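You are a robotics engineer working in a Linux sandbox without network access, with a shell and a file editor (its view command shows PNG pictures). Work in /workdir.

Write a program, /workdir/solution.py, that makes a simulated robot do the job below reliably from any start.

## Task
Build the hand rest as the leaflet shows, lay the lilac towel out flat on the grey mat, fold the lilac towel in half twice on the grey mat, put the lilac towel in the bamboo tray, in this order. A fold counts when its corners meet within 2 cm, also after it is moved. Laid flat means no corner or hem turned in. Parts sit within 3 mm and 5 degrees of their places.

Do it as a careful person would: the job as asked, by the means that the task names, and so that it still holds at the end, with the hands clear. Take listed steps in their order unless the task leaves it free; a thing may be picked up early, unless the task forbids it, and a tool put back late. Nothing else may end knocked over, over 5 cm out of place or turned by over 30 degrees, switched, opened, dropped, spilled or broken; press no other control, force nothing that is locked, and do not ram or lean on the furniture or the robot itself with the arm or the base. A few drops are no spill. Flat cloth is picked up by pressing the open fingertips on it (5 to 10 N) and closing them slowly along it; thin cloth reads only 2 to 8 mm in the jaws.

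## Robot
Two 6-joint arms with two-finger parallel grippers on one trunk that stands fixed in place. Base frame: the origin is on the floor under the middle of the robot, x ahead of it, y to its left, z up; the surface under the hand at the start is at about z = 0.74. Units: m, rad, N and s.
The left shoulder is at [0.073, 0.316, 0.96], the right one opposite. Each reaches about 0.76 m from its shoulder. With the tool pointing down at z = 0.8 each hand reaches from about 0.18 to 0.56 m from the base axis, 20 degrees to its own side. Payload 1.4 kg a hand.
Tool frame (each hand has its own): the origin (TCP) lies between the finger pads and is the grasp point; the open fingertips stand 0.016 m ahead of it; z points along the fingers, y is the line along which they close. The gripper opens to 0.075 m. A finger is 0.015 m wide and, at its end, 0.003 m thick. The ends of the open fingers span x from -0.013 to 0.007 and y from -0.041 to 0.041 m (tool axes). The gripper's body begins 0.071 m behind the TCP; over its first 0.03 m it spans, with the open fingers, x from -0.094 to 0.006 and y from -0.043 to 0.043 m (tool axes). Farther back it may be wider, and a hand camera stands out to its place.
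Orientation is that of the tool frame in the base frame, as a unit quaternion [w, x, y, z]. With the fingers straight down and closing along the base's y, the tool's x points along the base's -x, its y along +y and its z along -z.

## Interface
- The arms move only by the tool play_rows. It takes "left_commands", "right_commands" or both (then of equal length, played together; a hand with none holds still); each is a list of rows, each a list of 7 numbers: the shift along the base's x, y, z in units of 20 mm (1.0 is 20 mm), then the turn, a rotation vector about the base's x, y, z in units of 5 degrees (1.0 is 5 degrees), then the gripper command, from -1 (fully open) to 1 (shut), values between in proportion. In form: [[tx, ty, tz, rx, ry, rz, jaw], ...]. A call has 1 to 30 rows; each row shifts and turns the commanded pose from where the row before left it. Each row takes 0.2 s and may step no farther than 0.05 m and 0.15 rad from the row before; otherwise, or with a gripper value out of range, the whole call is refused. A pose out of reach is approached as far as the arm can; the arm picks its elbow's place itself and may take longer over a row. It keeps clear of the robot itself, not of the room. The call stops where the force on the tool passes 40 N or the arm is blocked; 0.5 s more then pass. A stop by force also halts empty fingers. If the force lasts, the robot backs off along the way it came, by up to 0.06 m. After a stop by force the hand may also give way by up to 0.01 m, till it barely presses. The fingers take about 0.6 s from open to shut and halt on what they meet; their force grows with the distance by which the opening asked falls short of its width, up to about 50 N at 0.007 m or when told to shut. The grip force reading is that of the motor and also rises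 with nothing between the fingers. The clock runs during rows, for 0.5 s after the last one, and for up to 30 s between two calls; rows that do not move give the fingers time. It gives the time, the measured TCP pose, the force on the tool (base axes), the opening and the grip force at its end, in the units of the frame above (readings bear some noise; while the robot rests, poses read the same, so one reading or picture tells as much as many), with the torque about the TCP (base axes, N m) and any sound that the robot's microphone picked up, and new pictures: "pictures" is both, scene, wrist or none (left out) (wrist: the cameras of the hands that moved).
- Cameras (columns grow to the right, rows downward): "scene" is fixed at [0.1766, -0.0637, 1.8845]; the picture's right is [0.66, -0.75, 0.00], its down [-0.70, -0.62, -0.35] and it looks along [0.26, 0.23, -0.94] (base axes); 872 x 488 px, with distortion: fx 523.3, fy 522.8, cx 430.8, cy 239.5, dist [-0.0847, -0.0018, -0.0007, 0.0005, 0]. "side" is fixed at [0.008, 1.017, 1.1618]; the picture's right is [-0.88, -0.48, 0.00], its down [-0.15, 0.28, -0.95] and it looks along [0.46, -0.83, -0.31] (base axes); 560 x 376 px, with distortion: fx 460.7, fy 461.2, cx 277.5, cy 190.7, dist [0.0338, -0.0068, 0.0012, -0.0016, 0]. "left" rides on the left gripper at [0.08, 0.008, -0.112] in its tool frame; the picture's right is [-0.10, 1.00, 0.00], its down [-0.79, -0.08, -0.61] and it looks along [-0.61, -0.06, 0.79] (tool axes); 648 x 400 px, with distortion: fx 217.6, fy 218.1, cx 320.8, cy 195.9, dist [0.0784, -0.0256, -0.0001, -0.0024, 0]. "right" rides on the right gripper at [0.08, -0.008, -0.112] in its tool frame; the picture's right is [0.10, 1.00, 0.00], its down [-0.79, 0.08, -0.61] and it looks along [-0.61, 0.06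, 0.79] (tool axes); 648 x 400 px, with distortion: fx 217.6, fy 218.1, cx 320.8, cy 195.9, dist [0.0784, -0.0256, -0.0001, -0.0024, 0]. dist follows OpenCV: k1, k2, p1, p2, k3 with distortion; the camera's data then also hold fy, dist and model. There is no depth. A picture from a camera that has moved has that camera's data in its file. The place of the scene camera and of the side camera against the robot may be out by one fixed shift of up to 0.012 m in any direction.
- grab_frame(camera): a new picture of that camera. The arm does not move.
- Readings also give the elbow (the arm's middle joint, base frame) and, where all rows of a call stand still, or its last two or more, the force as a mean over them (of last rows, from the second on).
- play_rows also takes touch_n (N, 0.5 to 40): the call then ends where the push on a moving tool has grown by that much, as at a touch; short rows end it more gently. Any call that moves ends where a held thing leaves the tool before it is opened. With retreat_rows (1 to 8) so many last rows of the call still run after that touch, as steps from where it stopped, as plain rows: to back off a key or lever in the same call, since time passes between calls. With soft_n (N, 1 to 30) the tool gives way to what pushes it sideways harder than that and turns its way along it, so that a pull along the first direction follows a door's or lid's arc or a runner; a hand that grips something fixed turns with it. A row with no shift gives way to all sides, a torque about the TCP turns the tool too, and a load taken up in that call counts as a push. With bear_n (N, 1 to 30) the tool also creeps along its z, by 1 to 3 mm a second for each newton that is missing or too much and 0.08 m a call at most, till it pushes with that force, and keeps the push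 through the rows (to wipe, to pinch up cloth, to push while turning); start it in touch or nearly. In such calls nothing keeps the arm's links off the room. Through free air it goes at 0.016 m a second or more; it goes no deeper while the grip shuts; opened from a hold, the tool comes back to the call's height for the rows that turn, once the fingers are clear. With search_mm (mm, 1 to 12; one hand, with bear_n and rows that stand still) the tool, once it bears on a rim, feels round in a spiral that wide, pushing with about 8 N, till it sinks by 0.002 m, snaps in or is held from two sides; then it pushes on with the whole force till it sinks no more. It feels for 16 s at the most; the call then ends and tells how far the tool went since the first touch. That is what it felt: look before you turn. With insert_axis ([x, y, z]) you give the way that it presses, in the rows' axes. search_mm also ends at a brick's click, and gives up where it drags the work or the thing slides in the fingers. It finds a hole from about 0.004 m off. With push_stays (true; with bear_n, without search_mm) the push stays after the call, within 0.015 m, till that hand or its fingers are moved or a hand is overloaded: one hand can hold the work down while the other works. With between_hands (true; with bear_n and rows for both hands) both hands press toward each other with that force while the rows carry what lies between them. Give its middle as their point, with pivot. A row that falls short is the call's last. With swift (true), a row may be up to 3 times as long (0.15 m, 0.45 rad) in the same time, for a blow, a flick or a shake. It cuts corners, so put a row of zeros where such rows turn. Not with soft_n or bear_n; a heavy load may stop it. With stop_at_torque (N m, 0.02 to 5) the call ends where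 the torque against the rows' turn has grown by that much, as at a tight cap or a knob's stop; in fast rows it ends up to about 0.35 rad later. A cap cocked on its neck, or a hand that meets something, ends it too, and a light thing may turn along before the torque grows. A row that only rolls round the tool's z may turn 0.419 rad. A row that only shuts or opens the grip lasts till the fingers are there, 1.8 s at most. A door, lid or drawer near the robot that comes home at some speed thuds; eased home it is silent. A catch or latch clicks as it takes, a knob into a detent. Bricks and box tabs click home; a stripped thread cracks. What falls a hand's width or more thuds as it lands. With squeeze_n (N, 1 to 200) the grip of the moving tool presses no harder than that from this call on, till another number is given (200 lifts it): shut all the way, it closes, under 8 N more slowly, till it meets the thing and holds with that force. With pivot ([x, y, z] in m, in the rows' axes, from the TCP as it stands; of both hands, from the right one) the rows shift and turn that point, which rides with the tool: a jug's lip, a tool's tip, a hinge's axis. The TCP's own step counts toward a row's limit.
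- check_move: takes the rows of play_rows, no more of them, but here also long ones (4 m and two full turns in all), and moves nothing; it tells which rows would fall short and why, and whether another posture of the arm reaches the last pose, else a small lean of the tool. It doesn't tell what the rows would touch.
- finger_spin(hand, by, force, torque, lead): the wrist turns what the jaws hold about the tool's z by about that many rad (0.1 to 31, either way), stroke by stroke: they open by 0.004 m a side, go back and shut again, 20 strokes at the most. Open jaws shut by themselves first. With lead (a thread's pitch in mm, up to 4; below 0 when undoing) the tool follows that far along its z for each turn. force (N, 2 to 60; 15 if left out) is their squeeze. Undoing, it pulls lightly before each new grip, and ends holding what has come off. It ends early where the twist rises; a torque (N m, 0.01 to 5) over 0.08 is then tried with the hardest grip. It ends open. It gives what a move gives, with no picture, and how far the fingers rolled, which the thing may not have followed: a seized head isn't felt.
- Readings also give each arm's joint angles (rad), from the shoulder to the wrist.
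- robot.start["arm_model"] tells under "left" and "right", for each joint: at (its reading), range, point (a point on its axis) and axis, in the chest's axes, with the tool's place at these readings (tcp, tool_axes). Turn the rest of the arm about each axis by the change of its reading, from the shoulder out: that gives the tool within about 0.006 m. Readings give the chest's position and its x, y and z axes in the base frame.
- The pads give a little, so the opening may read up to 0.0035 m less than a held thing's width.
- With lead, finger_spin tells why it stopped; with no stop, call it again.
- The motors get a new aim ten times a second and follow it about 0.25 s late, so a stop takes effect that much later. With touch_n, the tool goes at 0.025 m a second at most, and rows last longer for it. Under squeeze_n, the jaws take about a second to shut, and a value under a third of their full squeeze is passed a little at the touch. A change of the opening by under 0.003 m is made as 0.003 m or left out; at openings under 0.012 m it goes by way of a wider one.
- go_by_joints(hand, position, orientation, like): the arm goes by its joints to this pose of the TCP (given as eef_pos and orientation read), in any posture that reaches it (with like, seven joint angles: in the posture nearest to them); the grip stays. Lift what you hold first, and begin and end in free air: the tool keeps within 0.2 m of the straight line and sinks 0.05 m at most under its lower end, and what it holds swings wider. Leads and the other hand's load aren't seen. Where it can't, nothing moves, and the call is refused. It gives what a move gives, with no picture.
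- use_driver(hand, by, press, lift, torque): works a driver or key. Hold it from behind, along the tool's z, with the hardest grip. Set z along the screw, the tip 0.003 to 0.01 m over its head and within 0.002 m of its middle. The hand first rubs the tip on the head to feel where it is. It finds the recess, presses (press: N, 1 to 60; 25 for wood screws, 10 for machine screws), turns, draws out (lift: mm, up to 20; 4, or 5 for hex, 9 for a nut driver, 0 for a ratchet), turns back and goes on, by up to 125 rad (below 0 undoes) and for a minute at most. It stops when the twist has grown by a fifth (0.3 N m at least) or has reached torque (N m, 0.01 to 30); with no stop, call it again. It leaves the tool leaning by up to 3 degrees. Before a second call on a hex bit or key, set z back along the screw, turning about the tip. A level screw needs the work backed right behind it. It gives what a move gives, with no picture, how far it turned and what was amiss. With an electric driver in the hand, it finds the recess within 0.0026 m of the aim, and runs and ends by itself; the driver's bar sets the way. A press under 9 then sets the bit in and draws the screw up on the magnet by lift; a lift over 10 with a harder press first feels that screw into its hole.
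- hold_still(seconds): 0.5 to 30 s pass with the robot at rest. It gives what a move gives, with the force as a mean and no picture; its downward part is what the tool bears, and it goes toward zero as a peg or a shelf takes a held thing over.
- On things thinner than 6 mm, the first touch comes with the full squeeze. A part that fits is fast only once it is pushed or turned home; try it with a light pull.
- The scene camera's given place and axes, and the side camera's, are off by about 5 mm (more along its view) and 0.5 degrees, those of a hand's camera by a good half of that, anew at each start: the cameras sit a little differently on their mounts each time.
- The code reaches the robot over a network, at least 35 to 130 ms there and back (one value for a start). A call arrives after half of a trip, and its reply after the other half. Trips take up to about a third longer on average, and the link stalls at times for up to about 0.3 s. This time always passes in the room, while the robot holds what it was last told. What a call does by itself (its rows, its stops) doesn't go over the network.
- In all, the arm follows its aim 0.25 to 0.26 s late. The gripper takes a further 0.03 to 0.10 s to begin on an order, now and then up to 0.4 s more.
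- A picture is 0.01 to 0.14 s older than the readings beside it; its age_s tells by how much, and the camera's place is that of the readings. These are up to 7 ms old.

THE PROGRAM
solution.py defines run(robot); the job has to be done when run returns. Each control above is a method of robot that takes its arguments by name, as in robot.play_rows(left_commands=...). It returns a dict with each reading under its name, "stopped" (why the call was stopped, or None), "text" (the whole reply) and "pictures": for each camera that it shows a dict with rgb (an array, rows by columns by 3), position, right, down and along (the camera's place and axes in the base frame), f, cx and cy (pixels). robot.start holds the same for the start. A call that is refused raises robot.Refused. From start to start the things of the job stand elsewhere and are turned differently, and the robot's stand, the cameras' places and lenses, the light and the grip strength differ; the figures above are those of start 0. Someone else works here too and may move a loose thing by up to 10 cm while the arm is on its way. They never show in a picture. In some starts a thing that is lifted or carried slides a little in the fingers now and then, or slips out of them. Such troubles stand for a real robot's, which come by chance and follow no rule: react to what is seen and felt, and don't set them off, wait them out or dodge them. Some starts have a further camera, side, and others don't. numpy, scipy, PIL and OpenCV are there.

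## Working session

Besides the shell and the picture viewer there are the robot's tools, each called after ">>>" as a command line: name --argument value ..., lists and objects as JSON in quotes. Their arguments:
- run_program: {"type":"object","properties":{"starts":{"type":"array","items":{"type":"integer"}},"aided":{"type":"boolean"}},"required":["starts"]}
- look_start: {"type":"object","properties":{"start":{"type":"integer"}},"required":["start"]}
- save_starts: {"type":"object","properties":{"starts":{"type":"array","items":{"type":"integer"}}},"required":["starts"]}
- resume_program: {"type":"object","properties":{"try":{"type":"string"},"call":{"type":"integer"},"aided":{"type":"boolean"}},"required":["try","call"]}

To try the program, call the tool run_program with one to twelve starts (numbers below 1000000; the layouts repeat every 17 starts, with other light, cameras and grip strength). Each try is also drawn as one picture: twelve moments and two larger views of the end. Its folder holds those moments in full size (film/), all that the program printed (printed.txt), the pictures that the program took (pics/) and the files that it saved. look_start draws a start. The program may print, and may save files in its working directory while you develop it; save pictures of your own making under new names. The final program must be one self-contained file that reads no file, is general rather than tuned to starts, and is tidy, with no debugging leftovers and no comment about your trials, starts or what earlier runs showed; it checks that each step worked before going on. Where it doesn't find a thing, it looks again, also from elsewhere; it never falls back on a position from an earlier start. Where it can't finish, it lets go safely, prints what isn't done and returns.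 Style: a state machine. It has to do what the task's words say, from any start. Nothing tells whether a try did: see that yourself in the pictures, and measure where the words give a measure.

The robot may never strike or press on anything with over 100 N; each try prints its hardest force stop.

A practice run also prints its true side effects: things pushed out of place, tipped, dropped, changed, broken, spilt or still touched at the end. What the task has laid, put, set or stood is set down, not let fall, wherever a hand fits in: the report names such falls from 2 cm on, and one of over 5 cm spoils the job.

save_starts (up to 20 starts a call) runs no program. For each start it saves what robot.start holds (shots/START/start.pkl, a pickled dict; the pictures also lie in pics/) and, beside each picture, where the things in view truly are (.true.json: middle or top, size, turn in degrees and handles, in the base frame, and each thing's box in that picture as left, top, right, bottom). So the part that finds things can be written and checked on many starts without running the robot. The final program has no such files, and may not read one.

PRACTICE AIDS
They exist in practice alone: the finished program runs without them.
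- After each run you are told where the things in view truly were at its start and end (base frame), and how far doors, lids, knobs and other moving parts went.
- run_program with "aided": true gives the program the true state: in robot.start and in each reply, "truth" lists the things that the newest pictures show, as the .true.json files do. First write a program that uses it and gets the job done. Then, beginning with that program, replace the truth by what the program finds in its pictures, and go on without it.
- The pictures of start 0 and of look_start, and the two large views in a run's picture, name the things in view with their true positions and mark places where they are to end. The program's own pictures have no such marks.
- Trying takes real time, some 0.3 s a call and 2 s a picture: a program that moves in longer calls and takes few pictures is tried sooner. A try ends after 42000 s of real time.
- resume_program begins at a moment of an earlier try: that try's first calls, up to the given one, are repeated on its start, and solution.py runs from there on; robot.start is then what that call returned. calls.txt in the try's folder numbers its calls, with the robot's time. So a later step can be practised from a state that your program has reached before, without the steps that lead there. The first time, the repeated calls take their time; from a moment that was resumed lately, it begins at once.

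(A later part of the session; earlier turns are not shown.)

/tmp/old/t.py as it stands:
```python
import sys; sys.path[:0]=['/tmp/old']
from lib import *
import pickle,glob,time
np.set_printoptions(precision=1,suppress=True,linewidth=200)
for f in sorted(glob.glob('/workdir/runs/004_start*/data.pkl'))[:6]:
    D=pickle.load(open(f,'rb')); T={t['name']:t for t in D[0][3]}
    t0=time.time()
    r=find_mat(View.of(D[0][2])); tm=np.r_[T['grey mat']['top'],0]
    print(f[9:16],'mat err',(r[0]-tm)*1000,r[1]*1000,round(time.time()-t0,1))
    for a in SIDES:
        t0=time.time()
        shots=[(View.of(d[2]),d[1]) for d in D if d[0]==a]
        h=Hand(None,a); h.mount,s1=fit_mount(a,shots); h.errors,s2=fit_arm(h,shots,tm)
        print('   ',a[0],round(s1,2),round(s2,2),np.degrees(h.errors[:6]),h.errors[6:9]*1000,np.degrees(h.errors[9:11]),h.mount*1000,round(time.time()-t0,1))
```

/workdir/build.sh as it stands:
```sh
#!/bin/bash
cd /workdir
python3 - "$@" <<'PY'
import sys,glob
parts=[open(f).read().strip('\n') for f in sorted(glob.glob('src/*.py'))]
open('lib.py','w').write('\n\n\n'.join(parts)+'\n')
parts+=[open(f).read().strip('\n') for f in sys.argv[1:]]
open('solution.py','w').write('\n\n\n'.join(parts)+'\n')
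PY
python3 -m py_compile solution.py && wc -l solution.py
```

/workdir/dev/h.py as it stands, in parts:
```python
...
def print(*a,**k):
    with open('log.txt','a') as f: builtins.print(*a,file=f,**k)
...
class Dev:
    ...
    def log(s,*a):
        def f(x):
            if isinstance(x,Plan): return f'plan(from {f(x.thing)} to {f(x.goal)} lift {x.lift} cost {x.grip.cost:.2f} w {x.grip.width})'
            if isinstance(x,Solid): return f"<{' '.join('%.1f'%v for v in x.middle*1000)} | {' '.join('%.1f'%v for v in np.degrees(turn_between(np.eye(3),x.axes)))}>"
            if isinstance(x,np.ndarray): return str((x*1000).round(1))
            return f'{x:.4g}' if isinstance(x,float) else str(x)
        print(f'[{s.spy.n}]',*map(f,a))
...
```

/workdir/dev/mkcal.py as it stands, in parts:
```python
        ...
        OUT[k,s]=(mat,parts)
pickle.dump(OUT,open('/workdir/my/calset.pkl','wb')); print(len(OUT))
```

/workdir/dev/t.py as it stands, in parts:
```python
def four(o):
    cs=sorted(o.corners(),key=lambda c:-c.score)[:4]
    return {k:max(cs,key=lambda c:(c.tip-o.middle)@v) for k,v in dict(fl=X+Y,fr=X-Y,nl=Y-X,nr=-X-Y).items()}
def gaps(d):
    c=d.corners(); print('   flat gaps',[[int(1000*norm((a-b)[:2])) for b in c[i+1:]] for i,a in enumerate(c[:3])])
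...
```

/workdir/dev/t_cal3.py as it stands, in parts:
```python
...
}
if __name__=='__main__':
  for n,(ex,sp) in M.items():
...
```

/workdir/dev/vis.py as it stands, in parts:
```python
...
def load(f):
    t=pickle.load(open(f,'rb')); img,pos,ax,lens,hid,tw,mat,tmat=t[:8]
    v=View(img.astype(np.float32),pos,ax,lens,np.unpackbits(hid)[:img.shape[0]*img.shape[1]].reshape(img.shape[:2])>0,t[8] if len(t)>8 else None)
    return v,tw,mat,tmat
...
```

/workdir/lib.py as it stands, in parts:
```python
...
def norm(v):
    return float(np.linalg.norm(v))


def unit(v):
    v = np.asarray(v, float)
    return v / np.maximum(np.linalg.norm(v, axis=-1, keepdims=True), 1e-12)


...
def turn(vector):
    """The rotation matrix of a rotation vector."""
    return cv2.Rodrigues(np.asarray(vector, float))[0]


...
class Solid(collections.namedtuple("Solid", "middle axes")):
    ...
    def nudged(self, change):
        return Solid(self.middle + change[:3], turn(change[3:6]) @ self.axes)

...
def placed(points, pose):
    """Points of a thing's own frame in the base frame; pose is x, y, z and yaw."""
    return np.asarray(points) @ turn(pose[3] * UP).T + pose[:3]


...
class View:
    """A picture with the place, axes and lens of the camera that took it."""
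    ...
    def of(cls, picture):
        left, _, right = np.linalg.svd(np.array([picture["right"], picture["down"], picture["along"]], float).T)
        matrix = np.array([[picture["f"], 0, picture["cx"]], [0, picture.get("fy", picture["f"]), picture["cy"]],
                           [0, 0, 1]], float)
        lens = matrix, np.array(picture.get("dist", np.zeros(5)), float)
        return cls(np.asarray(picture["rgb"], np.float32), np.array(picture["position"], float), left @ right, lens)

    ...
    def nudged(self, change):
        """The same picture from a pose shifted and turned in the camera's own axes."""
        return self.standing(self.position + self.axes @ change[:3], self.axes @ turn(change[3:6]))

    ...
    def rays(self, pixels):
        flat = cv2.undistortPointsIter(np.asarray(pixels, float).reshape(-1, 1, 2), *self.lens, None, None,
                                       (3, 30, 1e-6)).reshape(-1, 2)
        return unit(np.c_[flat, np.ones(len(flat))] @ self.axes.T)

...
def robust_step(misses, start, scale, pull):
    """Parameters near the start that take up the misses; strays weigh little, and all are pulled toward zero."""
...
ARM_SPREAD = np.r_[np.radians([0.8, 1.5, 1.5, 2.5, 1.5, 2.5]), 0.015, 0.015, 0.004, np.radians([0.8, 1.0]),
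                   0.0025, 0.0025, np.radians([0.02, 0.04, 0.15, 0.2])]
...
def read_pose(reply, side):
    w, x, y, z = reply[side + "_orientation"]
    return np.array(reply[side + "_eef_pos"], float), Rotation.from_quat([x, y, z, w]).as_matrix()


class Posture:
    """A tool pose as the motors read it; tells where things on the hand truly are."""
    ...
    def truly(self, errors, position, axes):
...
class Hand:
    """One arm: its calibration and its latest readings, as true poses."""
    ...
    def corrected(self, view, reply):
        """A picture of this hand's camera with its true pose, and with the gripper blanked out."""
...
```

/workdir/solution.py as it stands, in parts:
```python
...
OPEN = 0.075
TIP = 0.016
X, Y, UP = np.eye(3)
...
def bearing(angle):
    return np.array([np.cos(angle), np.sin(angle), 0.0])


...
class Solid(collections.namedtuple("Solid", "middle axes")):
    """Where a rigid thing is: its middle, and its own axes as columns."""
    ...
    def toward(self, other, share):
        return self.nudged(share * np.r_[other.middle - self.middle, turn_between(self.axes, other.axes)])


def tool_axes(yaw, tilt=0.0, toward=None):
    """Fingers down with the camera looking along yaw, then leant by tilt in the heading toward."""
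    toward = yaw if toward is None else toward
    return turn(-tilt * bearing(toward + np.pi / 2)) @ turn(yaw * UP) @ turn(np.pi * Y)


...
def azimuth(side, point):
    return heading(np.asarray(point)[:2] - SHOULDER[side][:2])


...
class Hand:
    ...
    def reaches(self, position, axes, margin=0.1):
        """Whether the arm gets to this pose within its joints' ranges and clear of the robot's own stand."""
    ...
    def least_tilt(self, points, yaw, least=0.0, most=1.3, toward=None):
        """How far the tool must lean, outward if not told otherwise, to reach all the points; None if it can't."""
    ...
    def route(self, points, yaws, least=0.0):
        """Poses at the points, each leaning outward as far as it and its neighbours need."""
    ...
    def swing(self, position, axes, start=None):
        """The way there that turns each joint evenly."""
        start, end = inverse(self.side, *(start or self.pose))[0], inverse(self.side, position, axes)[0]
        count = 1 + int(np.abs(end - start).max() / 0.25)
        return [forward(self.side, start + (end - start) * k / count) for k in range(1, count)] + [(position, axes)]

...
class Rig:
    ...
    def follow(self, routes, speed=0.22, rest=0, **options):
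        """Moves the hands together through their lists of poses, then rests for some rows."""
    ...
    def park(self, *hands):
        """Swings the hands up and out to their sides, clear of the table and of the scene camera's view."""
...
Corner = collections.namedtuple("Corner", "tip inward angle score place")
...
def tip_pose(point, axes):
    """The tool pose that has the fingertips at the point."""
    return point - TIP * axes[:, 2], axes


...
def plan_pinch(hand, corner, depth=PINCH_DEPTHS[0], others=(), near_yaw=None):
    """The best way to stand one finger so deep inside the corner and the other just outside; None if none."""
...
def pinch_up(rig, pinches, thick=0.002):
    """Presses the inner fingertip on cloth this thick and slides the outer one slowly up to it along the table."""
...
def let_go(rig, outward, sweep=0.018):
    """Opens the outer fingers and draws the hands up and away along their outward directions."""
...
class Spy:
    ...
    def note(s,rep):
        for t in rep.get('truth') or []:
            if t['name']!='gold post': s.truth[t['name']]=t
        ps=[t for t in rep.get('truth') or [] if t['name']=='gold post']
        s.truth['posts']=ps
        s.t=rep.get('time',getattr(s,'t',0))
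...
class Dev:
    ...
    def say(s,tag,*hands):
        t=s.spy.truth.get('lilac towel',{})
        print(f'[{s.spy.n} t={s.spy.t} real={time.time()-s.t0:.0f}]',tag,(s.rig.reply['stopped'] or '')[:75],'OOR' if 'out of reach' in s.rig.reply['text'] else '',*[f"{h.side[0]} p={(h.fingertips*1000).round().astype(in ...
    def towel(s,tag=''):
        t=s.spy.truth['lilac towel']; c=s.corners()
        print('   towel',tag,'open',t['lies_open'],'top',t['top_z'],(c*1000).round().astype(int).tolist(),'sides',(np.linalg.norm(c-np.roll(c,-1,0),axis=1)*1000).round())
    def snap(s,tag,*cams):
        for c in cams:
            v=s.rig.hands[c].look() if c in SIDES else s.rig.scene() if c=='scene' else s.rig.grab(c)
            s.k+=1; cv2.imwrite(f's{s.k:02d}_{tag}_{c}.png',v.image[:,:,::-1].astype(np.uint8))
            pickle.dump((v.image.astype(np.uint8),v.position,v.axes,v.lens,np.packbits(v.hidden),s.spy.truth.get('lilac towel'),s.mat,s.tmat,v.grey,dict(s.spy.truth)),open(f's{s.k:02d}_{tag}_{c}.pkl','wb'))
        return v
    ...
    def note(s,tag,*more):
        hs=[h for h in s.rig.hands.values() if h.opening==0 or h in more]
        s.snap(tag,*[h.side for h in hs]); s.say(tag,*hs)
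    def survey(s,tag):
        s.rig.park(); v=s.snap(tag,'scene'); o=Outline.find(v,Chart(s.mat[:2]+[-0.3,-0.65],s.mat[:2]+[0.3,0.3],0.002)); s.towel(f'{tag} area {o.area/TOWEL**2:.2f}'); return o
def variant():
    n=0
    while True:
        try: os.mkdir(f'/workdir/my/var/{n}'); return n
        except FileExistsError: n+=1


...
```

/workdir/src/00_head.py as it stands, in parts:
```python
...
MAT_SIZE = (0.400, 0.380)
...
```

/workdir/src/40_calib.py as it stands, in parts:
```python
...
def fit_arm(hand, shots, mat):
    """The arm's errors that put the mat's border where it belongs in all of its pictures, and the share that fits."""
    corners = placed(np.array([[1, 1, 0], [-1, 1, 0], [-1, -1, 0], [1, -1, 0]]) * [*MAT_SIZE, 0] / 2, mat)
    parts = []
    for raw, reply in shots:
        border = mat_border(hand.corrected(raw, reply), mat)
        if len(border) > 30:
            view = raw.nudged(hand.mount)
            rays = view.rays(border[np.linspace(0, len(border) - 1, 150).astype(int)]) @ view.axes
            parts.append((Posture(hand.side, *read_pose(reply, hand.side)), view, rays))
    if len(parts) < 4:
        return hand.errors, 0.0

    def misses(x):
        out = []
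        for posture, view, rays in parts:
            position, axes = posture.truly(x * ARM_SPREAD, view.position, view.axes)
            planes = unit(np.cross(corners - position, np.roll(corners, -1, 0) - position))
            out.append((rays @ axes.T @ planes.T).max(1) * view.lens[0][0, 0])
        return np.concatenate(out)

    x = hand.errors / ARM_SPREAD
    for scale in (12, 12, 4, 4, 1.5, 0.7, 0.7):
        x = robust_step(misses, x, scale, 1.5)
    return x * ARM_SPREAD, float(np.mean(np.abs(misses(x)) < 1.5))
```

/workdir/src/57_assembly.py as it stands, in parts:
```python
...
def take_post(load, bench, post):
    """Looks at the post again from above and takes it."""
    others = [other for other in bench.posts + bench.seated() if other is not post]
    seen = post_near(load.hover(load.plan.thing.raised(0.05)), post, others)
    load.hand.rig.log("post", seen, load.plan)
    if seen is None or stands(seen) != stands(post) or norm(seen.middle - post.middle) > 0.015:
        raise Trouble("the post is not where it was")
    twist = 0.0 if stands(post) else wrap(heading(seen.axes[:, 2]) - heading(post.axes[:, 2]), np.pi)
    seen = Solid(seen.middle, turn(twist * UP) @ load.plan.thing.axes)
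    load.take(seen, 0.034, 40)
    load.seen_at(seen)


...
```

```bash
cd /workdir; cat > dev/mkval.py <<'E'
from vis import *
import json,re
V={}
for d in glob.glob(f'/workdir/runs/{sys.argv[1]}_start*'):
    k=int(d.split('start')[-1]); c=pickle.load(open(f'/workdir/my/cal_{k}.pkl','rb'))[2]; h=Hand(None,'left'); h.errors,h.mount=c['left']
    reps={}; rep={}
    for b in open(d+'/texts.txt').read().split('--- ')[1:]:
        for m in re.finditer(r'^(\w+_(?:eef_pos|orientation|width)): (.*)$',b,re.M): rep[m[1]]=json.loads(m[2])
        reps[int(b.split()[0])]=dict(rep)
    L=open(d+'/log.txt').read().split('\n'); V[k]=[]
    for i,l in enumerate(L):
        m=re.match(r'\[(\d+)\] (post|foot|over) <(\S+) (\S+) (\S+) \|',l)
        if not m or float(m[4])<50: continue
        n=int(m[1]); f=f'{d}/pics/{n:03d}_left.json'
        if not os.path.exists(f): continue
        j=json.load(open(f)); j['rgb']=np.zeros((400,648,3)); raw=View.of(j); v=h.corrected(raw,reps[n]); p=np.array([float(m[x]) for x in (3,4,5)])/1e3
        T=[x for x in L[:i] if x.startswith('     T')][-1]
        if m[2]=='post': c=[np.array(list(map(int,t)))/1e3 for t in re.findall(r' \((\d+) (\d+) (\d+) t',T)]; t=min(c,key=lambda q:norm(q-p))
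        else: t=np.array(list(map(int,re.search(r'foot\((\d+) (\d+) (\d+)',T).groups())))/1e3
        if norm(t-p)>0.03 or any(norm(t-o[5])<0.004 and o[0]==m[2] for o in V[k]): continue
        r=raw.nudged(h.mount); V[k].append((m[2],read_pose(reps[n],'left'),r.position,r.axes,(p-v.position)@v.axes,t))
pickle.dump(V,open('/workdir/my/valset.pkl','wb')); print({k:len(v) for k,v in V.items()})
E
python3 dev/mkval.py 027; cat > dev/t_cal4.py <<'E'
from vis import *
S=pickle.load(open('/workdir/my/calset.pkl','rb')); V=pickle.load(open('/workdir/my/valset.pkl','rb'))
def fit(key,pull,jit,msp,bias,spread=ARM_SPREAD):
    mat,parts=S[key]; side=key[1]
    corners=placed(np.array([[1,1,0],[-1,1,0],[-1,-1,0],[1,-1,0]])*[*MAT_SIZE,0]/2,mat)
    Ps=[Posture(side,*p[0]) for p in parts]
    def pose(P,x,pos,ax):
        dm=bias+x[17:23]*msp; return P.truly(x[:17]*spread,pos+ax@dm[:3],ax@turn(dm[3:]))
    def one(p,a,rays):
        planes=unit(np.cross(corners-p,np.roll(corners,-1,0)-p)); return (rays@a.T@planes.T).max(1)*217.6
    def m(x): return np.concatenate([one(*pose(P,x,pos,ax),rays) for P,(rd,pos,ax,rays) in zip(Ps,parts)])
    x=np.zeros(23)
    for sc in (12,12,4,4,1.5,0.7,0.7): x=robust_step(m,x,sc,pull)
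    E=[]
    for kind,rd,pos,ax,loc,t in V[key[0]]:
        p,a=pose(Posture(side,*rd),x,pos,ax); ray=a@loc; q=p+ray*((t[2]-p[2])/ray[2] if kind=='post' else 1); E.append(q-t)
    return x,np.array(E)*1000
def report(tag,*a):
    R=[fit((k,'left'),*a) for k in sorted(V)]; E=np.vstack([e for x,e in R])
    print(tag,'mean',E.mean(0).round(1),'rms',np.sqrt((E**2).mean(0)).round(1),'worst',[int(np.linalg.norm(e,axis=1).max().round()) for x,e in R]); return R
if __name__=='__main__':
    Z=np.zeros(6); ms=np.array([2e-3]*3+[4e-3]*3)
    for pull in (1.5,3,5,8):
        report(f'pull {pull}',pull,0,Z,Z); R=report(f'   + mount',pull,0,ms,Z); print('     ',np.mean([x[17:] for x,e in R],0)*ms*1000)
E
python3 dev/t_cal4.py
```

```text
{10: 3, 14: 2, 0: 0, 6: 2, 16: 0, 13: 1, 11: 1, 4: 0, 7: 3, 9: 1, 1: 1, 2: 1}Traceback (most recent call last):
  File "/workdir/dev/t_cal4.py", line 24, in <module>
    report(f'pull {pull}',pull,0,Z,Z); R=report(f'   + mount',pull,0,ms,Z); print('     ',np.mean([x[17:] for x,e in R],0)*ms*1000)
    ~~~~~~^^^^^^^^^^^^^^^^^^^^^^^^^^^
  File "/workdir/dev/t_cal4.py", line 19, in report
    R=[fit((k,'left'),*a) for k in sorted(V)]; E=np.vstack([e for x,e in R])
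                                                 ~~~~~~~~~^^^^^^^^^^^^^^^^^^
    return _nx.concatenate(arrs, 0, dtype=dtype, casting=casting)
           ~~~~~~~~~~~~~~~^^^^^^^^^^^^^^^^^^^^^^^^^^^^^^^^^^^^^^^
ValueError: all the input array dimensions except for the concatenation axis must match exactly, but along dimension 1, the array at index 0 has size 0 and the array at index 1 has size 3
```

```bash
cd /workdir; python3 - <<'E'
p='dev/mkval.py'; s=open(p).read()
s=s.replace("reps={}; rep={}","reps={}; rep={}; pics=sorted(glob.glob(d+'/pics/*.json'),key=lambda p:int(os.path.basename(p).split('_')[0])); pics=[p for p in pics if not os.path.basename(p).startswith('000')]; F={}")
s=s.replace("        reps[int(b.split()[0])]=dict(rep)","        reps[int(b.split()[0])]=dict(rep)\n        if 'grab_frame' in b.split('\\n')[0] and len(F)<len(pics): F[int(b.split()[0])]=pics[len(F)]")
s=s.replace("f=f'{d}/pics/{n:03d}_left.json'\n        if not os.path.exists(f): continue","f=F.get(n,'')\n        if 'left' not in f: continue")
open(p,'w').write(s)
E
ls runs/027_start0/pics | wc -l; grep -c grab_frame runs/027_start0/texts.txt; ls runs/027_start0/pics | tail -3; python3 dev/mkval.py 027
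```

```text
128
60
221_left.png
225_scene.json
225_scene.png
{10: 6, 14: 6, 0: 6, 6: 6, 16: 6, 13: 6, 11: 6, 4: 6, 7: 6, 9: 7, 1: 4, 2: 6}
```

```bash
cd /workdir; python3 dev/t_cal4.py
```

```text
pull 1.5 mean [2.5 0.9 0.3] rms [3.9 2.1 1.8] worst [5, 18, 6, 9, 4, 4, 4, 5, 5, 7, 5, 7]
   + mount mean [2.  1.3 0.1] rms [3.3 2.2 1.4] worst [4, 17, 5, 8, 5, 3, 3, 3, 4, 7, 5, 7]
      [ 1.007 -0.545 -1.24  -4.302 -0.588 -1.03 ]
pull 3 mean [1.9 1.  0.3] rms [3.2 1.7 1.6] worst [5, 7, 5, 8, 4, 4, 4, 5, 5, 6, 5, 9]
   + mount mean [1.4 1.4 0.1] rms [2.8 1.8 1.3] worst [4, 8, 4, 7, 4, 4, 3, 4, 4, 5, 5, 10]
      [ 0.753 -0.159 -0.877 -2.67   0.068 -0.351]
pull 5 mean [2.  1.  0.3] rms [3.5 1.6 1.4] worst [5, 9, 4, 8, 4, 3, 5, 4, 5, 5, 5, 10]
   + mount mean [1.6 1.3 0.2] rms [3.2 1.8 1.2] worst [5, 10, 4, 7, 4, 4, 4, 4, 5, 4, 4, 11]
      [ 0.602  0.016 -0.533 -1.573  0.4    0.015]
pull 8 mean [2.2 0.9 0.3] rms [3.9 1.6 1.3] worst [6, 10, 4, 8, 4, 3, 6, 4, 5, 5, 4, 10]
   + mount mean [2.1 1.2 0.3] rms [3.9 1.8 1.1] worst [6, 10, 4, 8, 4, 3, 6, 4, 5, 4, 4, 10]
      [ 0.465  0.105 -0.289 -0.889  0.499  0.183]
```

```bash
cd /workdir; sed -i 's/x = robust_step(misses, x, scale, 1.5)/x = robust_step(misses, x, scale, 3.0)/' src/40_calib.py; sed -i 's/norm(seen.middle - post.middle) > 0.015/norm(seen.middle - post.middle) > 0.025/' src/57_assembly.py; rm my/cal_*.pkl
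cat src/50_towel_sight.py src/60_towel.py; cat dev/t.py dev/e4.py dev/e5.py
```

```text
# ---------------------------------------------------------------------------------------------
# Seeing the towel
# ---------------------------------------------------------------------------------------------

Corner = collections.namedtuple("Corner", "tip inward angle score place")


class Outline:
    """The towel's outline on the table, run through anticlockwise in even steps."""

    STEP = 0.002

    def __init__(self, chart, mask, unknown, z):
        contour = max(cv2.findContours(mask.astype(np.uint8), cv2.RETR_EXTERNAL, cv2.CHAIN_APPROX_NONE)[0], key=len)
        cells = contour[::-1 if cv2.contourArea(contour, True) < 0 else 1, 0]
        points = ndimage.gaussian_filter1d(chart.place(cells), 1.5, axis=0, mode="wrap")
        run = np.r_[0.0, np.cumsum(np.linalg.norm(np.diff(points, axis=0), axis=1))]
        even = np.arange(0, run[-1], self.STEP)
        self.points = np.stack([np.interp(even, run, points[:, 0]), np.interp(even, run, points[:, 1]),
                                np.full(len(even), z)], 1)
        self.seen = np.interp(even, run, grown(unknown, 3)[cells[:, 1], cells[:, 0]]) == 0
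        self.area = cv2.contourArea(self.points[:, :2].astype(np.float32))
        self.middle = at_height(chart.points[mask].mean(0), z)

    @classmethod
    def find(cls, view, chart, z=CLOTH_Z):
        """The largest lilac patch in this part of the picture, or None."""
        tint = tints(view)
        drawn, shown = chart.drawn(view, z, np.dstack([tint[..., :2].min(2), tint[..., 0] - tint[..., 1], tint[..., 2]]))
        lilac, reddish, bright = np.moveaxis(drawn, 2, 0)
        likely = shown & (lilac > 0.1) & (reddish < 0.25) & (bright > -0.5)
        core = largest(grown(likely, -0.004 / chart.cell))
        if core.sum() * chart.cell ** 2 < 6e-4:
            return None
        mask = shown & (lilac > 0.55 * np.median(lilac[core])) & (reddish < 0.3)
        mask &= bright > np.median(bright[core]) - 1.0
        mask = grown(grown(ndimage.binary_fill_holes(mask), -1), 1)
        labels = ndimage.label(mask)[0]
        unknown = ~shown
        unknown[[0, -1]] = unknown[:, [0, -1]] = True
        return cls(chart, labels == np.bincount(labels[core]).argmax(), unknown, z)

    def stretch(self, first, last):
        return np.arange(first, last) % len(self.points)

    def corner_at(self, index, span):
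        """How the outline would be read as two straight hems that meet here."""
        lines, crooked = [], 0.0
        for sign in (1, -1):
            some = (index + sign * np.arange(3, round(span / self.STEP))) % len(self.points)
            some = some[np.cumprod(self.seen[some]) > 0]
            if len(some) < 7:
                return None
            middle = self.points[some].mean(0)
            _, spread, axes = np.linalg.svd(self.points[some] - middle, full_matrices=False)
            lines.append((middle, axes[0] * np.sign(axes[0] @ (middle - self.points[index]))))
            crooked += spread[1] / np.sqrt(len(some))
        (ahead, onward), (behind, backward) = lines
        angle = np.arctan2(np.cross(onward, backward)[2], onward @ backward)
        if not 0.5 < angle < 2.4:
            return None
        tip = ahead + onward * np.cross(behind - ahead, backward)[2] / np.cross(onward, backward)[2]
        blunt = np.linalg.norm(self.points - tip, axis=1).min()
        misfit = ((angle - np.pi / 2) / 0.4) ** 2 + (blunt / 0.008) ** 2 + (crooked / 0.002) ** 2
        inward = unit(onward + backward)
        return Corner(tip + inward * max(0.0, blunt - 0.003), inward, angle, 1 / (1 + misfit), index)

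    def corners(self, span=0.04):
        """The pointed places of the outline in their order, each scored as a corner of the cloth."""
        ahead, behind = (unit(np.roll(self.points, shift, 0) - self.points) for shift in (-7, 7))
        bend = np.pi - np.arctan2(np.cross(ahead, behind)[:, 2], (ahead * behind).sum(1)) % (2 * np.pi)
        peaks = np.flatnonzero((bend == ndimage.maximum_filter1d(bend, 21, mode="wrap")) & (bend > 0.55) & self.seen)
        return [corner for corner in (self.corner_at(index, span) for index in peaks) if corner]

    def between(self, first, second):
        """The length of the outline from one corner on to another."""
        return (second.place - first.place) % len(self.points) * self.STEP
# ---------------------------------------------------------------------------------------------
# Handling the towel
# ---------------------------------------------------------------------------------------------

Pinch = collections.namedtuple("Pinch", "hand point inward width yaw tilt")

PINCH_DEPTHS = (0.024, 0.030, 0.036)
PRESS = 7.0


def tip_pose(point, axes):
    """The tool pose that has the fingertips at the point."""
    return point - TIP * axes[:, 2], axes


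def holds_cloth(hand):
    return hand.opening == 0.0 and hand.width > 0.001


def plan_pinch(hand, corner, depth=PINCH_DEPTHS[0], others=(), near_yaw=None):
    """The best way to stand one finger so deep inside the corner and the other just outside; None if none."""
    point, width = at_height(corner.tip + depth * corner.inward, MAT_Z), depth + 0.008
    radial, best = azimuth(hand.side, point), (np.inf, None)
    for yaw in radial + np.arange(-1.9, 1.91, 0.05):
        askew = wrap(yaw - heading(corner.inward) - np.pi / 2, np.pi)
        if abs(askew) > 0.6 or (near_yaw is not None and abs(wrap(yaw - near_yaw)) > 0.9):
            continue
        inward = turn(askew * UP) @ corner.inward
        middle = point - inward * width / 2
        tilt = hand.least_tilt([middle + TIP * UP, middle + 0.065 * UP], yaw, most=0.65, toward=yaw)
        if tilt is not None:
            camera = middle - 0.11 * bearing(yaw)
            cost = tilt + 1.5 * abs(askew) + 0.05 * abs(yaw - radial)
            cost += sum(5 * max(0.0, 0.22 - norm((camera - other)[:2])) for other in others)
            best = min(best, (cost, Pinch(hand, point, inward, width, yaw, tilt)), key=lambda b: b[0])
    return best[1]


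def pinch_up(rig, pinches, thick=0.002):
    """Presses the inner fingertip on cloth this thick and slides the outer one slowly up to it along the table."""
    def pose(pinch, opening, height=0.0):
        lean = turn(np.arcsin(min(0.55, thick / (opening + 0.003))) * np.cross(pinch.inward, UP))
        return tip_pose(pinch.point + height * UP - lean @ pinch.inward * opening / 2,
                        lean @ tool_axes(pinch.yaw, pinch.tilt))

    for pinch in pinches:
        pinch.hand.opening = pinch.width
    if rig.follow({p.hand.side: [pose(p, p.width, 0.045), pose(p, p.width, 0.018 + 2 * thick)] for p in pinches}):
        raise Trouble("a hand did not get down to the towel")
    for pinch in pinches:
        pinch.hand.move(*pose(pinch, pinch.width, -0.012), touch_n=4)
    rig.play({p.hand.side: [row_for(0 * X, 0 * X, p.width)] * 2 for p in pinches}, bear_n=PRESS)
    rows, least = {}, 0.005 + 0.6 * thick
    for pinch in pinches:
        openings = least + (pinch.width - least) * np.linspace(1, 0, 11) ** 1.4
        poses = [pinch.hand.read_for(*pose(pinch, opening)) for opening in openings]
        rows[pinch.hand.side] = [row_for(after[0] - before[0], turn_between(before[1], after[1]), opening)
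                                 for before, after, opening in zip(poses, poses[1:], openings[1:])]
        pinch.hand.opening = 0.0
    rig.play(rows, bear_n=PRESS)
    rig.play({p.hand.side: [row_for(0 * X, 0 * X, 0.0)] * 2 for p in pinches})


def let_go(rig, outward, sweep=0.018):
    """Opens the outer fingers and draws the hands up and away along their outward directions."""
    rows = {}
    for hand, away in outward.items():
        rows[hand.side] = [row_for(0.004 * away, 0 * X, w) for w in (0.012, 0.02, 0.028)]
        hand.opening = 0.028
    rig.play(rows)
    points = {}
    for hand, away in outward.items():
        points[hand] = hand.fingertips + [sweep * away + rise * UP for rise in (0.004, 0.04, 0.09)]
    carry(rig, points, {hand: tool_yaw(hand.axes) for hand in outward}, speed=0.12)


def close_look(hand, corner):
    """The corner as the hand's own camera sees it from above, or None if it isn't there."""
    outline = Outline.find(hand.look(), Chart.around(corner.tip, 0.075, 0.001))
    found = [c for c in (outline.corners(0.035) if outline else [])
             if norm(c.tip - corner.tip) < 0.03 and c.inward @ corner.inward > 0.5]
    return max(found, key=lambda c: c.score * np.exp(-norm(c.tip - corner.tip) / 0.02), default=None)


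def take_corners(rig, corners):
    """Pinches each hand's corner by its tip, a little deeper each time that it misses; gives the pinches."""
    corners, pinches = dict(corners), {}

    def plan(hand, depth):
        others = [corner.tip for other, corner in corners.items() if other is not hand]
        pinches[hand] = plan_pinch(hand, corners[hand], depth, others, pinches[hand].yaw if hand in pinches else None)
        if pinches[hand] is None:
            raise Trouble("a corner of the towel is out of reach")
        hand.opening = pinches[hand].width
        return pinches[hand]

    for depth in PINCH_DEPTHS:
        free = [hand for hand in corners if not holds_cloth(hand)]
        routes = {}
        for pinch in [plan(hand, depth) for hand in free]:
            routes[pinch.hand.side] = pinch.hand.swing(*pinch.hand.route([pinch.point + 0.1 * UP], pinch.yaw)[0])
        if rig.follow(routes):
            raise Trouble("the hands cannot stand over the towel's corners")
        for hand in free:
            corners[hand] = close_look(hand, corners[hand])
            if corners[hand] is None:
                raise Trouble("a corner of the towel is not where it was")
        pinch_up(rig, [plan(hand, depth) for hand in free])
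        rig.follow({hand.side: [(hand.position + 0.015 * UP, hand.axes)] for hand in free}, speed=0.05)
        rig.note("pinched")
        if all(holds_cloth(hand) for hand in corners):
            return [pinches[hand] for hand in corners]
    raise Trouble("a corner of the towel would not be pinched")


def carry(rig, points, yaws, speed=0.15):
    """Moves the fingertips of each hand through its points, with the tool's yaws given there."""
    routes = {}
    for hand in points:
        poses = hand.route(np.asarray(points[hand]) + TIP * UP, yaws[hand])
        routes[hand.side] = [tip_pose(point - TIP * UP, axes) for point, axes in poses]
    return rig.follow(routes, speed=speed)


def within_roll(hand, points, yaws):
    """The yaws, kept to what the wrist can do at these points."""
    radial = np.array([azimuth(hand.side, point) for point in points])
    return np.clip(yaws, radial - 1.8, radial + 1.8)


def drag_corner(rig, hand, corner, goal):
    """Pulls a corner of the towel across the table, so that the rest trails behind it and opens."""
    pinch, = take_corners(rig, {hand: corner})
    start = hand.fingertips
    steps = np.linspace(0, 1, 9)[:, None]
    points = np.vstack([start + steps * (goal - start) + (0.03 + 0.04 * np.sin(np.pi * steps)) * UP, goal + 0.006 * UP])
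    swing = wrap(heading(start - goal) - heading(pinch.inward))
    yaws = within_roll(hand, points, pinch.yaw + swing * np.minimum(1, np.linspace(0, 2, len(points))))
    carry(rig, {hand: points}, {hand: yaws})
    let_go(rig, {hand: turn((yaws[-1] - pinch.yaw) * UP) @ -pinch.inward})


def hem_yaws(pinch, hem, goal_hem, goal_inward):
    """The yaw that has the pinched corner lying untwisted when its hem and inside point the new ways."""
    tab = bearing(pinch.yaw) * np.sign(bearing(pinch.yaw) @ hem)
    goal_tab = np.cross(UP, goal_inward) * np.sign(np.cross(UP, goal_inward) @ goal_hem)
    return (pinch.yaw + wrap(heading(goal_hem) - heading(hem))
            + wrap(heading(goal_tab) - heading(goal_hem)) - wrap(heading(tab) - heading(hem)))


def hang_and_lay(rig, corners, middle):
    """Lifts the towel by two corners till it hangs free, and lays it down toward the robot round the middle."""
    pinches = take_corners(rig, corners)
    left, right = rig.left.fingertips, rig.right.fingertips
    start = np.r_[(left + right) / 2 + 0.04 * UP, heading(left - right), norm(left - right)]
    span, near = TOWEL - 0.028, middle[0] - TOWEL / 2 + 0.014
    top = np.array([near + TOWEL + 0.06, middle[1], MAT_Z + TOWEL + 0.025, np.pi / 2, span])
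    low = np.array([near + 0.03, middle[1], MAT_Z + 0.03, np.pi / 2, span])
    rise = start + np.linspace(0, 1, 8)[:, None] * (top - start)
    rise[:, 2] = start[2] + (top[2] - start[2]) * np.sin(np.linspace(0, np.pi / 2, 8))
    way = np.vstack([rise, np.linspace(top, low, 9)[1:], low - [0.03, 0, 0.025, 0, 0]])
    points, yaws, outward = {}, {}, {}
    for pinch in pinches:
        hand, sign = pinch.hand, SIGN[pinch.hand.side]
        points[hand] = np.array([step[:3] + sign * step[4] / 2 * bearing(step[3]) for step in way])
        outward[hand] = unit(sign * Y - X)
        last = hem_yaws(pinch, sign * unit(right - left), -sign * Y, -outward[hand])
        hanging = last + sign * np.pi / 4
        yaws[hand] = np.r_[np.linspace(pinch.yaw, hanging, 8), np.linspace(hanging, last, 9)]
        yaws[hand] = within_roll(hand, points[hand], sign * np.minimum(sign * yaws[hand], max(0.7, sign * pinch.yaw)))
    carry(rig, {h: points[h][:8] for h in points}, {h: yaws[h][:8] for h in points}, speed=0.18)
    rig.note("hang")
    carry(rig, {h: points[h][8:] for h in points}, {h: yaws[h][8:] for h in points})
    rig.note("laid")
    let_go(rig, outward)


def fold_over(rig, pinches, targets, rise=0.11, short=0.014):
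    """Carries each pinched corner in an arch onto its target."""
    steps = np.linspace(0, 1, 12)
    points, yaws, outward = {}, {}, {}
    for pinch in pinches:
        hand, target = pinch.hand, targets[pinch.hand]
        start, end = hand.fingertips, at_height(target.tip + 0.014 * target.inward, MAT_Z + 0.012)
        end -= short * unit(at_height(end - start, 0.0))
        points[hand] = (start + (0.5 - 0.5 * np.cos(np.pi * steps[:, None])) * (end - start)
                        + rise * np.sin(np.pi * steps[:, None]) * UP)[1:]
        hem = np.cross(UP, unit(end - start))
        hem *= np.sign(hem @ pinch.inward + 1e-9)
        yaws[hand] = within_roll(hand, points[hand], np.linspace(pinch.yaw, hem_yaws(pinch, hem, hem, target.inward), 11))
        outward[hand] = -target.inward
    carry(rig, points, yaws, speed=0.12)
    rig.note("folded")
    let_go(rig, outward)
def four(o):
    cs=sorted(o.corners(),key=lambda c:-c.score)[:4]
    return {k:max(cs,key=lambda c:(c.tip-o.middle)@v) for k,v in dict(fl=X+Y,fr=X-Y,nl=Y-X,nr=-X-Y).items()}
def gaps(d):
    c=d.corners(); print('   flat gaps',[[int(1000*norm((a-b)[:2])) for b in c[i+1:]] for i,a in enumerate(c[:3])])
def top(d,o,tag):
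    rig=d.rig; h=rig.right; p=o.middle+[0.03,0.0,0.13]; h.opening=OPEN; rig.follow({'right':h.swing(*h.route([p],azimuth('right',p))[0])}); d.snap(tag,'right'); rig.park()
def fold1(d,skew=0.0):
    rig=d.rig; c=four(d.survey('flat'))
    fold_over(rig,take_corners(rig,{rig.left:c['fl'],rig.right:c['fr']}),{h:c[k]._replace(tip=c[k].tip-skew*Y) for h,k in ((rig.left,'nl'),(rig.right,'nr'))})
    o=d.survey('f1'); gaps(d); print('CALL',d.spy.n); return o
def fold2_one(d,o,frac=0.5,rise=0.09,depth=0.03,lean=0.005,high=0.025,sweep=0.018,short=0.025):
    rig=d.rig; c=four(o); h=rig.left
    a=c['nl'].tip+frac*(c['fl'].tip-c['nl'].tip); b=c['nr'].tip+frac*(c['fr'].tip-c['nr'].tip); u=unit(b-a)
    p=plan_pinch(h,Corner(a,u,0,0,0),depth); h.opening=p.width
    rig.follow({'left':h.swing(*h.route([p.point+0.1*UP],p.yaw)[0])}); pinch_up(rig,[p],lean); rig.note('pinch2')
    start=h.fingertips; end=at_height(b-short*u,MAT_Z+high); st=np.linspace(0,1,12)[:,None]
    pts=(start+(0.5-0.5*np.cos(np.pi*st))*(end-start)+rise*np.sin(np.pi*st)*UP)[1:]
    h.shift(0.02*UP); carry(rig,{h:pts[1:6]},{h:p.yaw},0.12); d.snap('mid','left'); carry(rig,{h:pts[6:]},{h:p.yaw},0.12); rig.note('f2'); let_go(rig,{h:u},sweep)
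    o=d.survey('f2'); gaps(d); print('CALL',d.spy.n); top(d,o,'f2')
def best_pair(d,o):
    cs=[c for c in o.corners() if c.score>0.15]; best=(0,None)
    for a,b in itertools.permutations(cs,2):
        L=o.between(a,b)
        if not(0.2<L<0.33) or norm(a.tip-b.tip)<0.16: continue
        l,r=(a,b) if a.tip[1]>b.tip[1] else (b,a)
        sc=a.score*b.score/(1+((L-TOWEL)/0.04)**2)
        if sc>best[0] and all(plan_pinch(h,c.tip+0.02*c.inward,c.inward) for h,c in ((d.rig.left,l),(d.rig.right,r))): best=(sc,{d.rig.left:l,d.rig.right:r})
    print('pair',round(best[0],2),[(c.tip[:2].round(3),round(c.score,2)) for c in (best[1] or {}).values()])
    return best[1]
def run(robot):
    d=Dev(robot,park=False); rig=d.rig; h=rig.right
    o=d.survey('0'); c=max(o.corners(),key=lambda c:c.score)
    goal=d.mat[:3]+[-0.01,0.09,0]
    while h.least_tilt(goal+0.05*UP,azimuth('right',goal),most=0.55) is None: goal+=[-0.003,-0.006,0]
    drag_corner(rig,h,c,goal)
    middle=d.mat[:3]+[-0.035,np.clip(-d.mat[1],-0.025,0.025),0]
    for k in range(2):
        o=d.survey('d')
        if o.area>0.97*TOWEL**2: return
        hang_and_lay(rig,best_pair(d,o),middle)
    d.survey('end')
def run(robot):
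    d=Dev(robot,park=False); rig=d.rig; v=variant(); print('variant',v); o=d.survey('f1')
    if v==0: fold2_one(d,o,depth=0.03,high=0.02,sweep=0.01,short=0.035)
    if v==1: fold2_one(d,o,depth=0.021,high=0.02,sweep=0.01,short=0.028)
```

```bash
cd /workdir; for d in runs/01[6-9]_start7* runs/020_start7*; do echo $d; grep -h "variant\|towel f2\|flat gaps" $d/log.txt $d/printed.txt 2>/dev/null | cut -c1-200; tail -1 $d/calls.txt | cut -c1-80; done; python3 - <<'E'
import pickle,glob
f=sorted(glob.glob('/workdir/runs/020_start7/s*f2*right.pkl'))[-1]; print(f); print(pickle.load(open(f,'rb'))[5])
E
python3 dev/crop.py 3 500 runs/019_start7/s*f2*right.png runs/020_start7/s*f2*right.png 2>&1 | tail -1
```

```text
runs/016_start7
variant 0
   flat gaps [[15, 300, 291], [287, 278], [9]]
   towel f2 area 0.28 open 0.28 top 0.781 [[303, -156, 748], [294, -144, 744], [299, -149, 761], [302, -171, 748]] sides [16. 18. 26. 15.]
   flat gaps [[14, 8, 15], [7, 28], [22]]
104 183.2 s play_rows
runs/017_start7
variant 1
   towel f2 area 0.28 open 0.27 top 0.786 [[294, -139, 751], [295, -145, 744], [303, -137, 763], [299, -163, 749]] sides [ 9. 22. 30. 25.]
   flat gaps [[6, 9, 24], [11, 18], [26]]
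106 184.1 s play_rows
runs/018_start7
variant 2
   towel f2 area 0.29 open 0.29 top 0.783 [[295, -143, 750], [295, -145, 744], [296, -147, 761], [299, -174, 744]] sides [ 6. 17. 32. 32.]
   flat gaps [[2, 4, 31], [2, 29], [27]]
   flat gaps [[2, 15, 36], [13, 34], [21]]
142 238.8 s play_rows
runs/019_start7
variant 0
   towel f2 area 0.28 open 0.27 top 0.787 [[303, -155, 752], [294, -144, 744], [303, -136, 763], [304, -154, 758]] sides [16. 22. 19.  6.]
   flat gaps [[14, 19, 1], [12, 14], [18]]
108 192.4 s play_rows
runs/020_start7
variant 1
   towel f2 area 0.28 open 0.28 top 0.785 [[303, -153, 753], [294, -144, 744], [312, -142, 765], [304, -158, 759]] sides [16. 28. 19.  8.]
   flat gaps [[12, 14, 5], [18, 17], [17]]
108 186.8 s play_rows
/workdir/runs/020_start7/s06_f2_right.pkl
{'name': 'lilac towel', 'centre': [0.361, -0.078, 0.754], 'corners': [[0.434, -0.003, 0.751], [0.292, -0.003, 0.756], [0.296, -0.158, 0.759], [0.436, -0.14, 0.777]], 'top_z': 0.785, 'own_corners': [[0.295, -0.153, 0.753], [0.286, -0.144, 0.744], [0.304, -0.142, 0.765], [0.296, -0.158, 0.759]], 'lies_open': 0.28}
```

```bash
cd /workdir; cat dev/crop.py | head -30; ls runs/020_start7 runs/020_start7/film | head -50 | tr '\n' ' '
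```

```text
import sys,glob,cv2,numpy as np,os,pickle
sys.path.insert(0,'/workdir')
from lib import *
# usage: crop.py cols size files(pkl or png)... ; scene pkl -> top view round the mat, others -> picture
cols=int(sys.argv[1]); W=int(sys.argv[2]); ims=[]
for f in sys.argv[3:]:
    f=f[:-4]
    im=cv2.imread(f+'.png')
    if f.endswith('scene') and os.path.exists(f+'.pkl'):
        img,pos,ax,lens,hid,tw,mat,tmat=pickle.load(open(f+'.pkl','rb'))[:8]
        ch=Chart.around(mat[:2]+[0.03,-0.12],0.34,0.68/W); d,_=ch.drawn(View(img.astype(np.float32),pos,ax,lens),0.745)
        im=np.ascontiguousarray(d[:,:,::-1].astype(np.uint8).transpose(1,0,2)[::-1,::-1])
    elif f.endswith(('left','right')): im=np.ascontiguousarray(im[::-1,::-1][:,124:524])
    k=min(W/im.shape[1],W/im.shape[0]); im=cv2.resize(im,None,fx=k,fy=k,interpolation=cv2.INTER_AREA)
    g=np.log(0.45)/np.log(im.mean()/255); im=(255*(im/255)**min(g,1)).astype(np.uint8)
    o=np.zeros((W,W,3),np.uint8); o[:im.shape[0],:im.shape[1]]=im[:W,:W]
    cv2.putText(o,f.split('/')[-2].split('_')[-1][5:]+' '+os.path.basename(f),(3,14),0,0.45,(0,255,0),1); ims.append(o)
while len(ims)%cols: ims.append(np.zeros((W,W,3),np.uint8))
cv2.imwrite('/workdir/my/a.png',np.vstack([np.hstack(ims[i:i+cols]) for i in range(0,len(ims),cols)]))
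runs/020_start7: calls.txt film film.png pics printed.txt s01_f1_scene.pkl s01_f1_scene.png s02_pinch2_left.pkl s02_pinch2_left.png s03_mid_left.pkl s03_mid_left.png s04_f2_left.pkl s04_f2_left.png s05_f2_scene.pkl s05_f2_scene.png s06_f2_right.pkl s06_f2_right.png solution.py texts.txt  runs/020_start7/film: 00_148s.png 01_148s.png 02_148s.png 03_149s.png 04_157s.png 05_157s.png 06_166s.png 07_166s.png 08_178s.png 09_178s.png 10_178s.png 11_187s.png 
```

View /workdir/my/a.png

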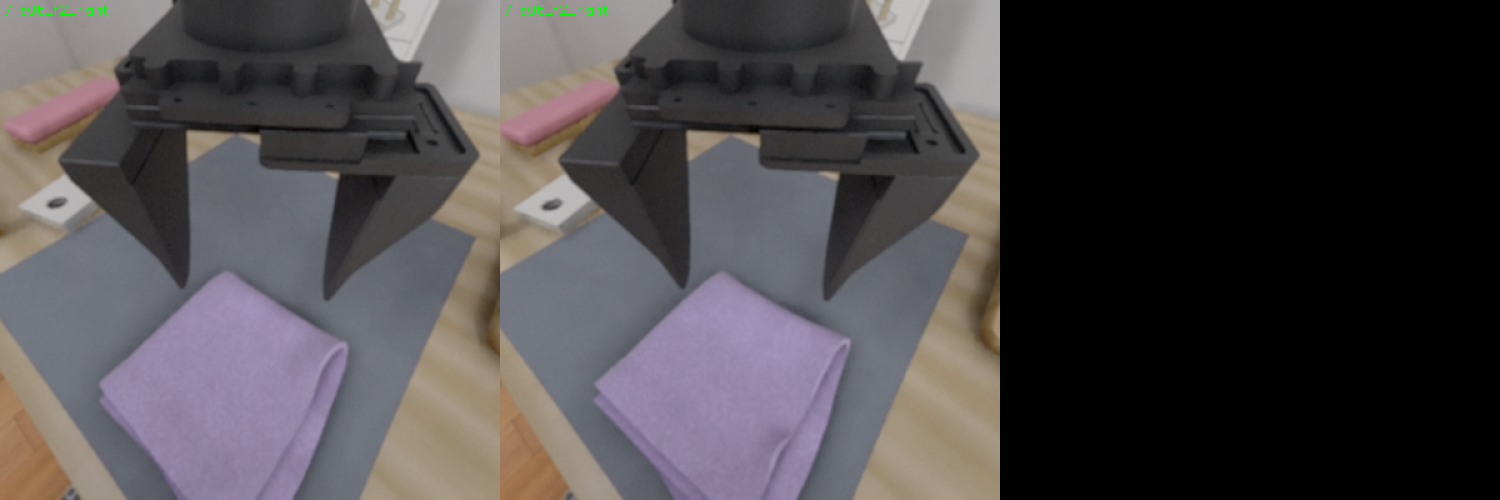

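```bash
cd /workdir; cat > dev/e6.py <<'E'
def tray_try(d,o,where,depth,thick,keep):
    rig=d.rig; h=rig.right; c=four(o); tray=d.mat[:3]+[0.165,-0.33,0.004]
    tip,u={'right':((c['nr'].tip+c['fr'].tip)/2,Y),'near':((c['nr'].tip+c['nl'].tip)/2,X),'left':((c['nl'].tip+c['fl'].tip)/2,-Y),'corner':(c['nr'].tip,unit(X+Y))}[where]
    reach=(o.middle-tip)@u; L=2*reach
    p=plan_pinch(h,Corner(tip,u,0,0,0),depth); 
    end=tray-u*(reach-0.02)+0.022*UP
    if where!='near': p=p._replace(tilt=max(p.tilt,h.least_tilt(end+TIP*UP,p.yaw,toward=p.yaw) or 0.5))
    h.opening=p.width; print(p[1:],L)
    rig.follow({'right':h.swing(*h.route([p.point+0.1*UP],p.yaw)[0])}); pinch_up(rig,[p],thick); rig.note('pinch'); gaps(d)
    s=h.fingertips; H=L+0.045; low=h.axes
    st=np.linspace(0,1,7)[1:,None]
    up=s+st*H*UP+st**2*0.8*L*u
    down=(end+st**2*0.9*L*u+st*H*UP)[::-1]; down=np.vstack([down,end])
    def go(pts,a,b,speed):
        poses=[]
        for pt,k in zip(pts,np.linspace(a,b,len(pts))):
            ax=Solid(pt,tool_axes(p.yaw,p.tilt)).toward(Solid(pt,low),k).axes
            for t in np.arange(0,1.2,0.05):
                A=turn(-t*bearing(azimuth('right',pt)+np.pi/2))@ax
                if h.reaches(*tip_pose(pt,A)): break
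            poses.append(tip_pose(pt,A))
        rig.follow({'right':poses},speed=speed)
    go(up,keep,0,0.12); d.snap('up','side','scene'); d.say('up',h); gaps(d)
    go(np.linspace(up[-1],down[0],4)[1:],0,0,0.15); go(down[1:4],0,keep/2,0.1); d.snap('mid','scene'); go(down[4:],keep/2,keep,0.1); rig.note('down'); gaps(d)
    let_go(rig,{h:-u},0.01); rig.park(); d.snap('end','scene'); d.towel(); gaps(d); print('tray',tray)
    q=tray+[-0.03,0,0.13]; h.opening=OPEN; rig.follow({'right':h.swing(*h.route([q],azimuth('right',q))[0])}); d.snap('end','right')
def run(robot):
    d=Dev(robot,park=False); rig=d.rig; v=variant()%4; print('variant',v); o=d.survey('f2'); gaps(d)
    tray_try(d,o,*[('right',0.035,0.012,1),('near',0.035,0.012,1),('left',0.035,0.012,1),('corner',0.045,0.012,1)][v])
E
rm -rf my/var/*; python3 - <<'E'
import pickle,sys
sys.path.insert(0,'/workdir/dev')
print(open('/workdir/runs/020_start7/solution.py').read().count('cal_'))
E
ls my/*.pkl; tail -3 runs/020_start7/calls.txt
```

```text
1
my/calset.pkl
my/grip.pkl
my/set.pkl
my/valset.pkl
106 182.3 s play_rows
107 182.4 s grab_frame
108 186.8 s play_rows
```

```bash
cd /workdir; ./build.sh dev/h.py dev/t.py dev/e6.py
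```

```text
1860 solution.py
```

>>> resume_program --try "020_start7" --call 108 --aided true

```text
start 7: the program ran to its end; ended at 294 s after 65 calls; force stops 0; side effects: none; picture: runs/028_start7/film.png
truly, at the start (base frame, m): hand rest foot middle [0.443, 0.247, 0.749], turned -165.0 degrees; wrist cushion middle [0.509, 0.427, 0.76], turned 13.0 degrees; gold post middle [0.282, 0.334, 0.772], turned 173.0 degrees; gold post middle [0.312, 0.422, 0.772], turned 31.0 degrees; gold post middle [0.301, 0.253, 0.772], turned -93.0 degrees; lilac towel middle [0.416, -0.357, 0.761], its own corners [[0.507, -0.294, 0.743], [0.453, -0.402, 0.743], [0.451, -0.466, 0.748], [0.314, -0.263, 0.75]], 32% lying open; grey mat top [0.462, 0.0, 0.741], turned -90.0 degrees; tray top [0.627, -0.33, 0.745], turned -90.0 degrees
truly, at the end (base frame, m): hand rest foot middle [0.443, 0.247, 0.749], turned -165.0 degrees; wrist cushion middle [0.509, 0.427, 0.76], turned 13.0 degrees; gold post middle [0.282, 0.334, 0.772], turned 173.0 degrees; gold post middle [0.312, 0.422, 0.772], turned 31.0 degrees; gold post middle [0.301, 0.253, 0.772], turned -93.0 degrees; lilac towel middle [0.635, -0.36, 0.764], its own corners [[0.564, -0.436, 0.776], [0.563, -0.336, 0.748], [0.565, -0.415, 0.767], [0.56, -0.427, 0.774]], 26% lying open; grey mat top [0.462, 0.0, 0.741], turned -90.0 degrees; tray top [0.627, -0.33, 0.745], turned -90.0 degrees; bamboo tray middle [0.627, -0.33, 0.752], turned -90.0 degrees; cotton bud pot middle [0.892, -0.55, 0.787], turned -90.0 degrees
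```

```bash
cd /workdir; cat runs/028_start7/log.txt | cut -c1-200; python3 dev/crop.py 4 400 runs/028_start7/s0[2-9]*.png
```

```text
left 10 views
cal 0.26666666666666666 0.6633333333333333
right 10 views
cal 0.9416666666666667 0.9962962962962963
variant 0
   towel f2 area 0.28 open 0.28 top 0.785 [[302, -153, 753], [294, -144, 744], [312, -142, 765], [303, -158, 759]] sides [16. 28. 19.  8.]
   flat gaps [[12, 14, 5], [18, 17], [17]]
(array([ 0.375, -0.125,  0.741]), array([-0.008,  1.   ,  0.   ]), 0.043000000000000003, np.float64(0.008298241447184496), np.float64(0.4)) 0.15467850731405622
[51 t=269.5 real=113] pinch   r p=[ 383 -126  755] w=8.0 f=[ 1 -2  4]
   flat gaps [[12, 18, 8], [24, 21], [18]]
[54 t=272.8 real=130] up   r p=[375  -2 951] w=7.1 f=[-1 -2 -2]
   flat gaps [[33, 21, 4], [50, 37], [17]]
[59 t=281.0 real=155] down   r p=[ 640 -388  772] w=7.1 f=[1 0 1]
   flat gaps [[84, 23, 7], [65, 77], [18]]
   towel  open 0.26 top 0.792 [[570, -437, 776], [569, -337, 748], [571, -416, 767], [566, -428, 774]] sides [104.  81.  15.  10.]
   flat gaps [[100, 21, 9], [79, 91], [13]]
tray [ 0.635 -0.331  0.745]
```

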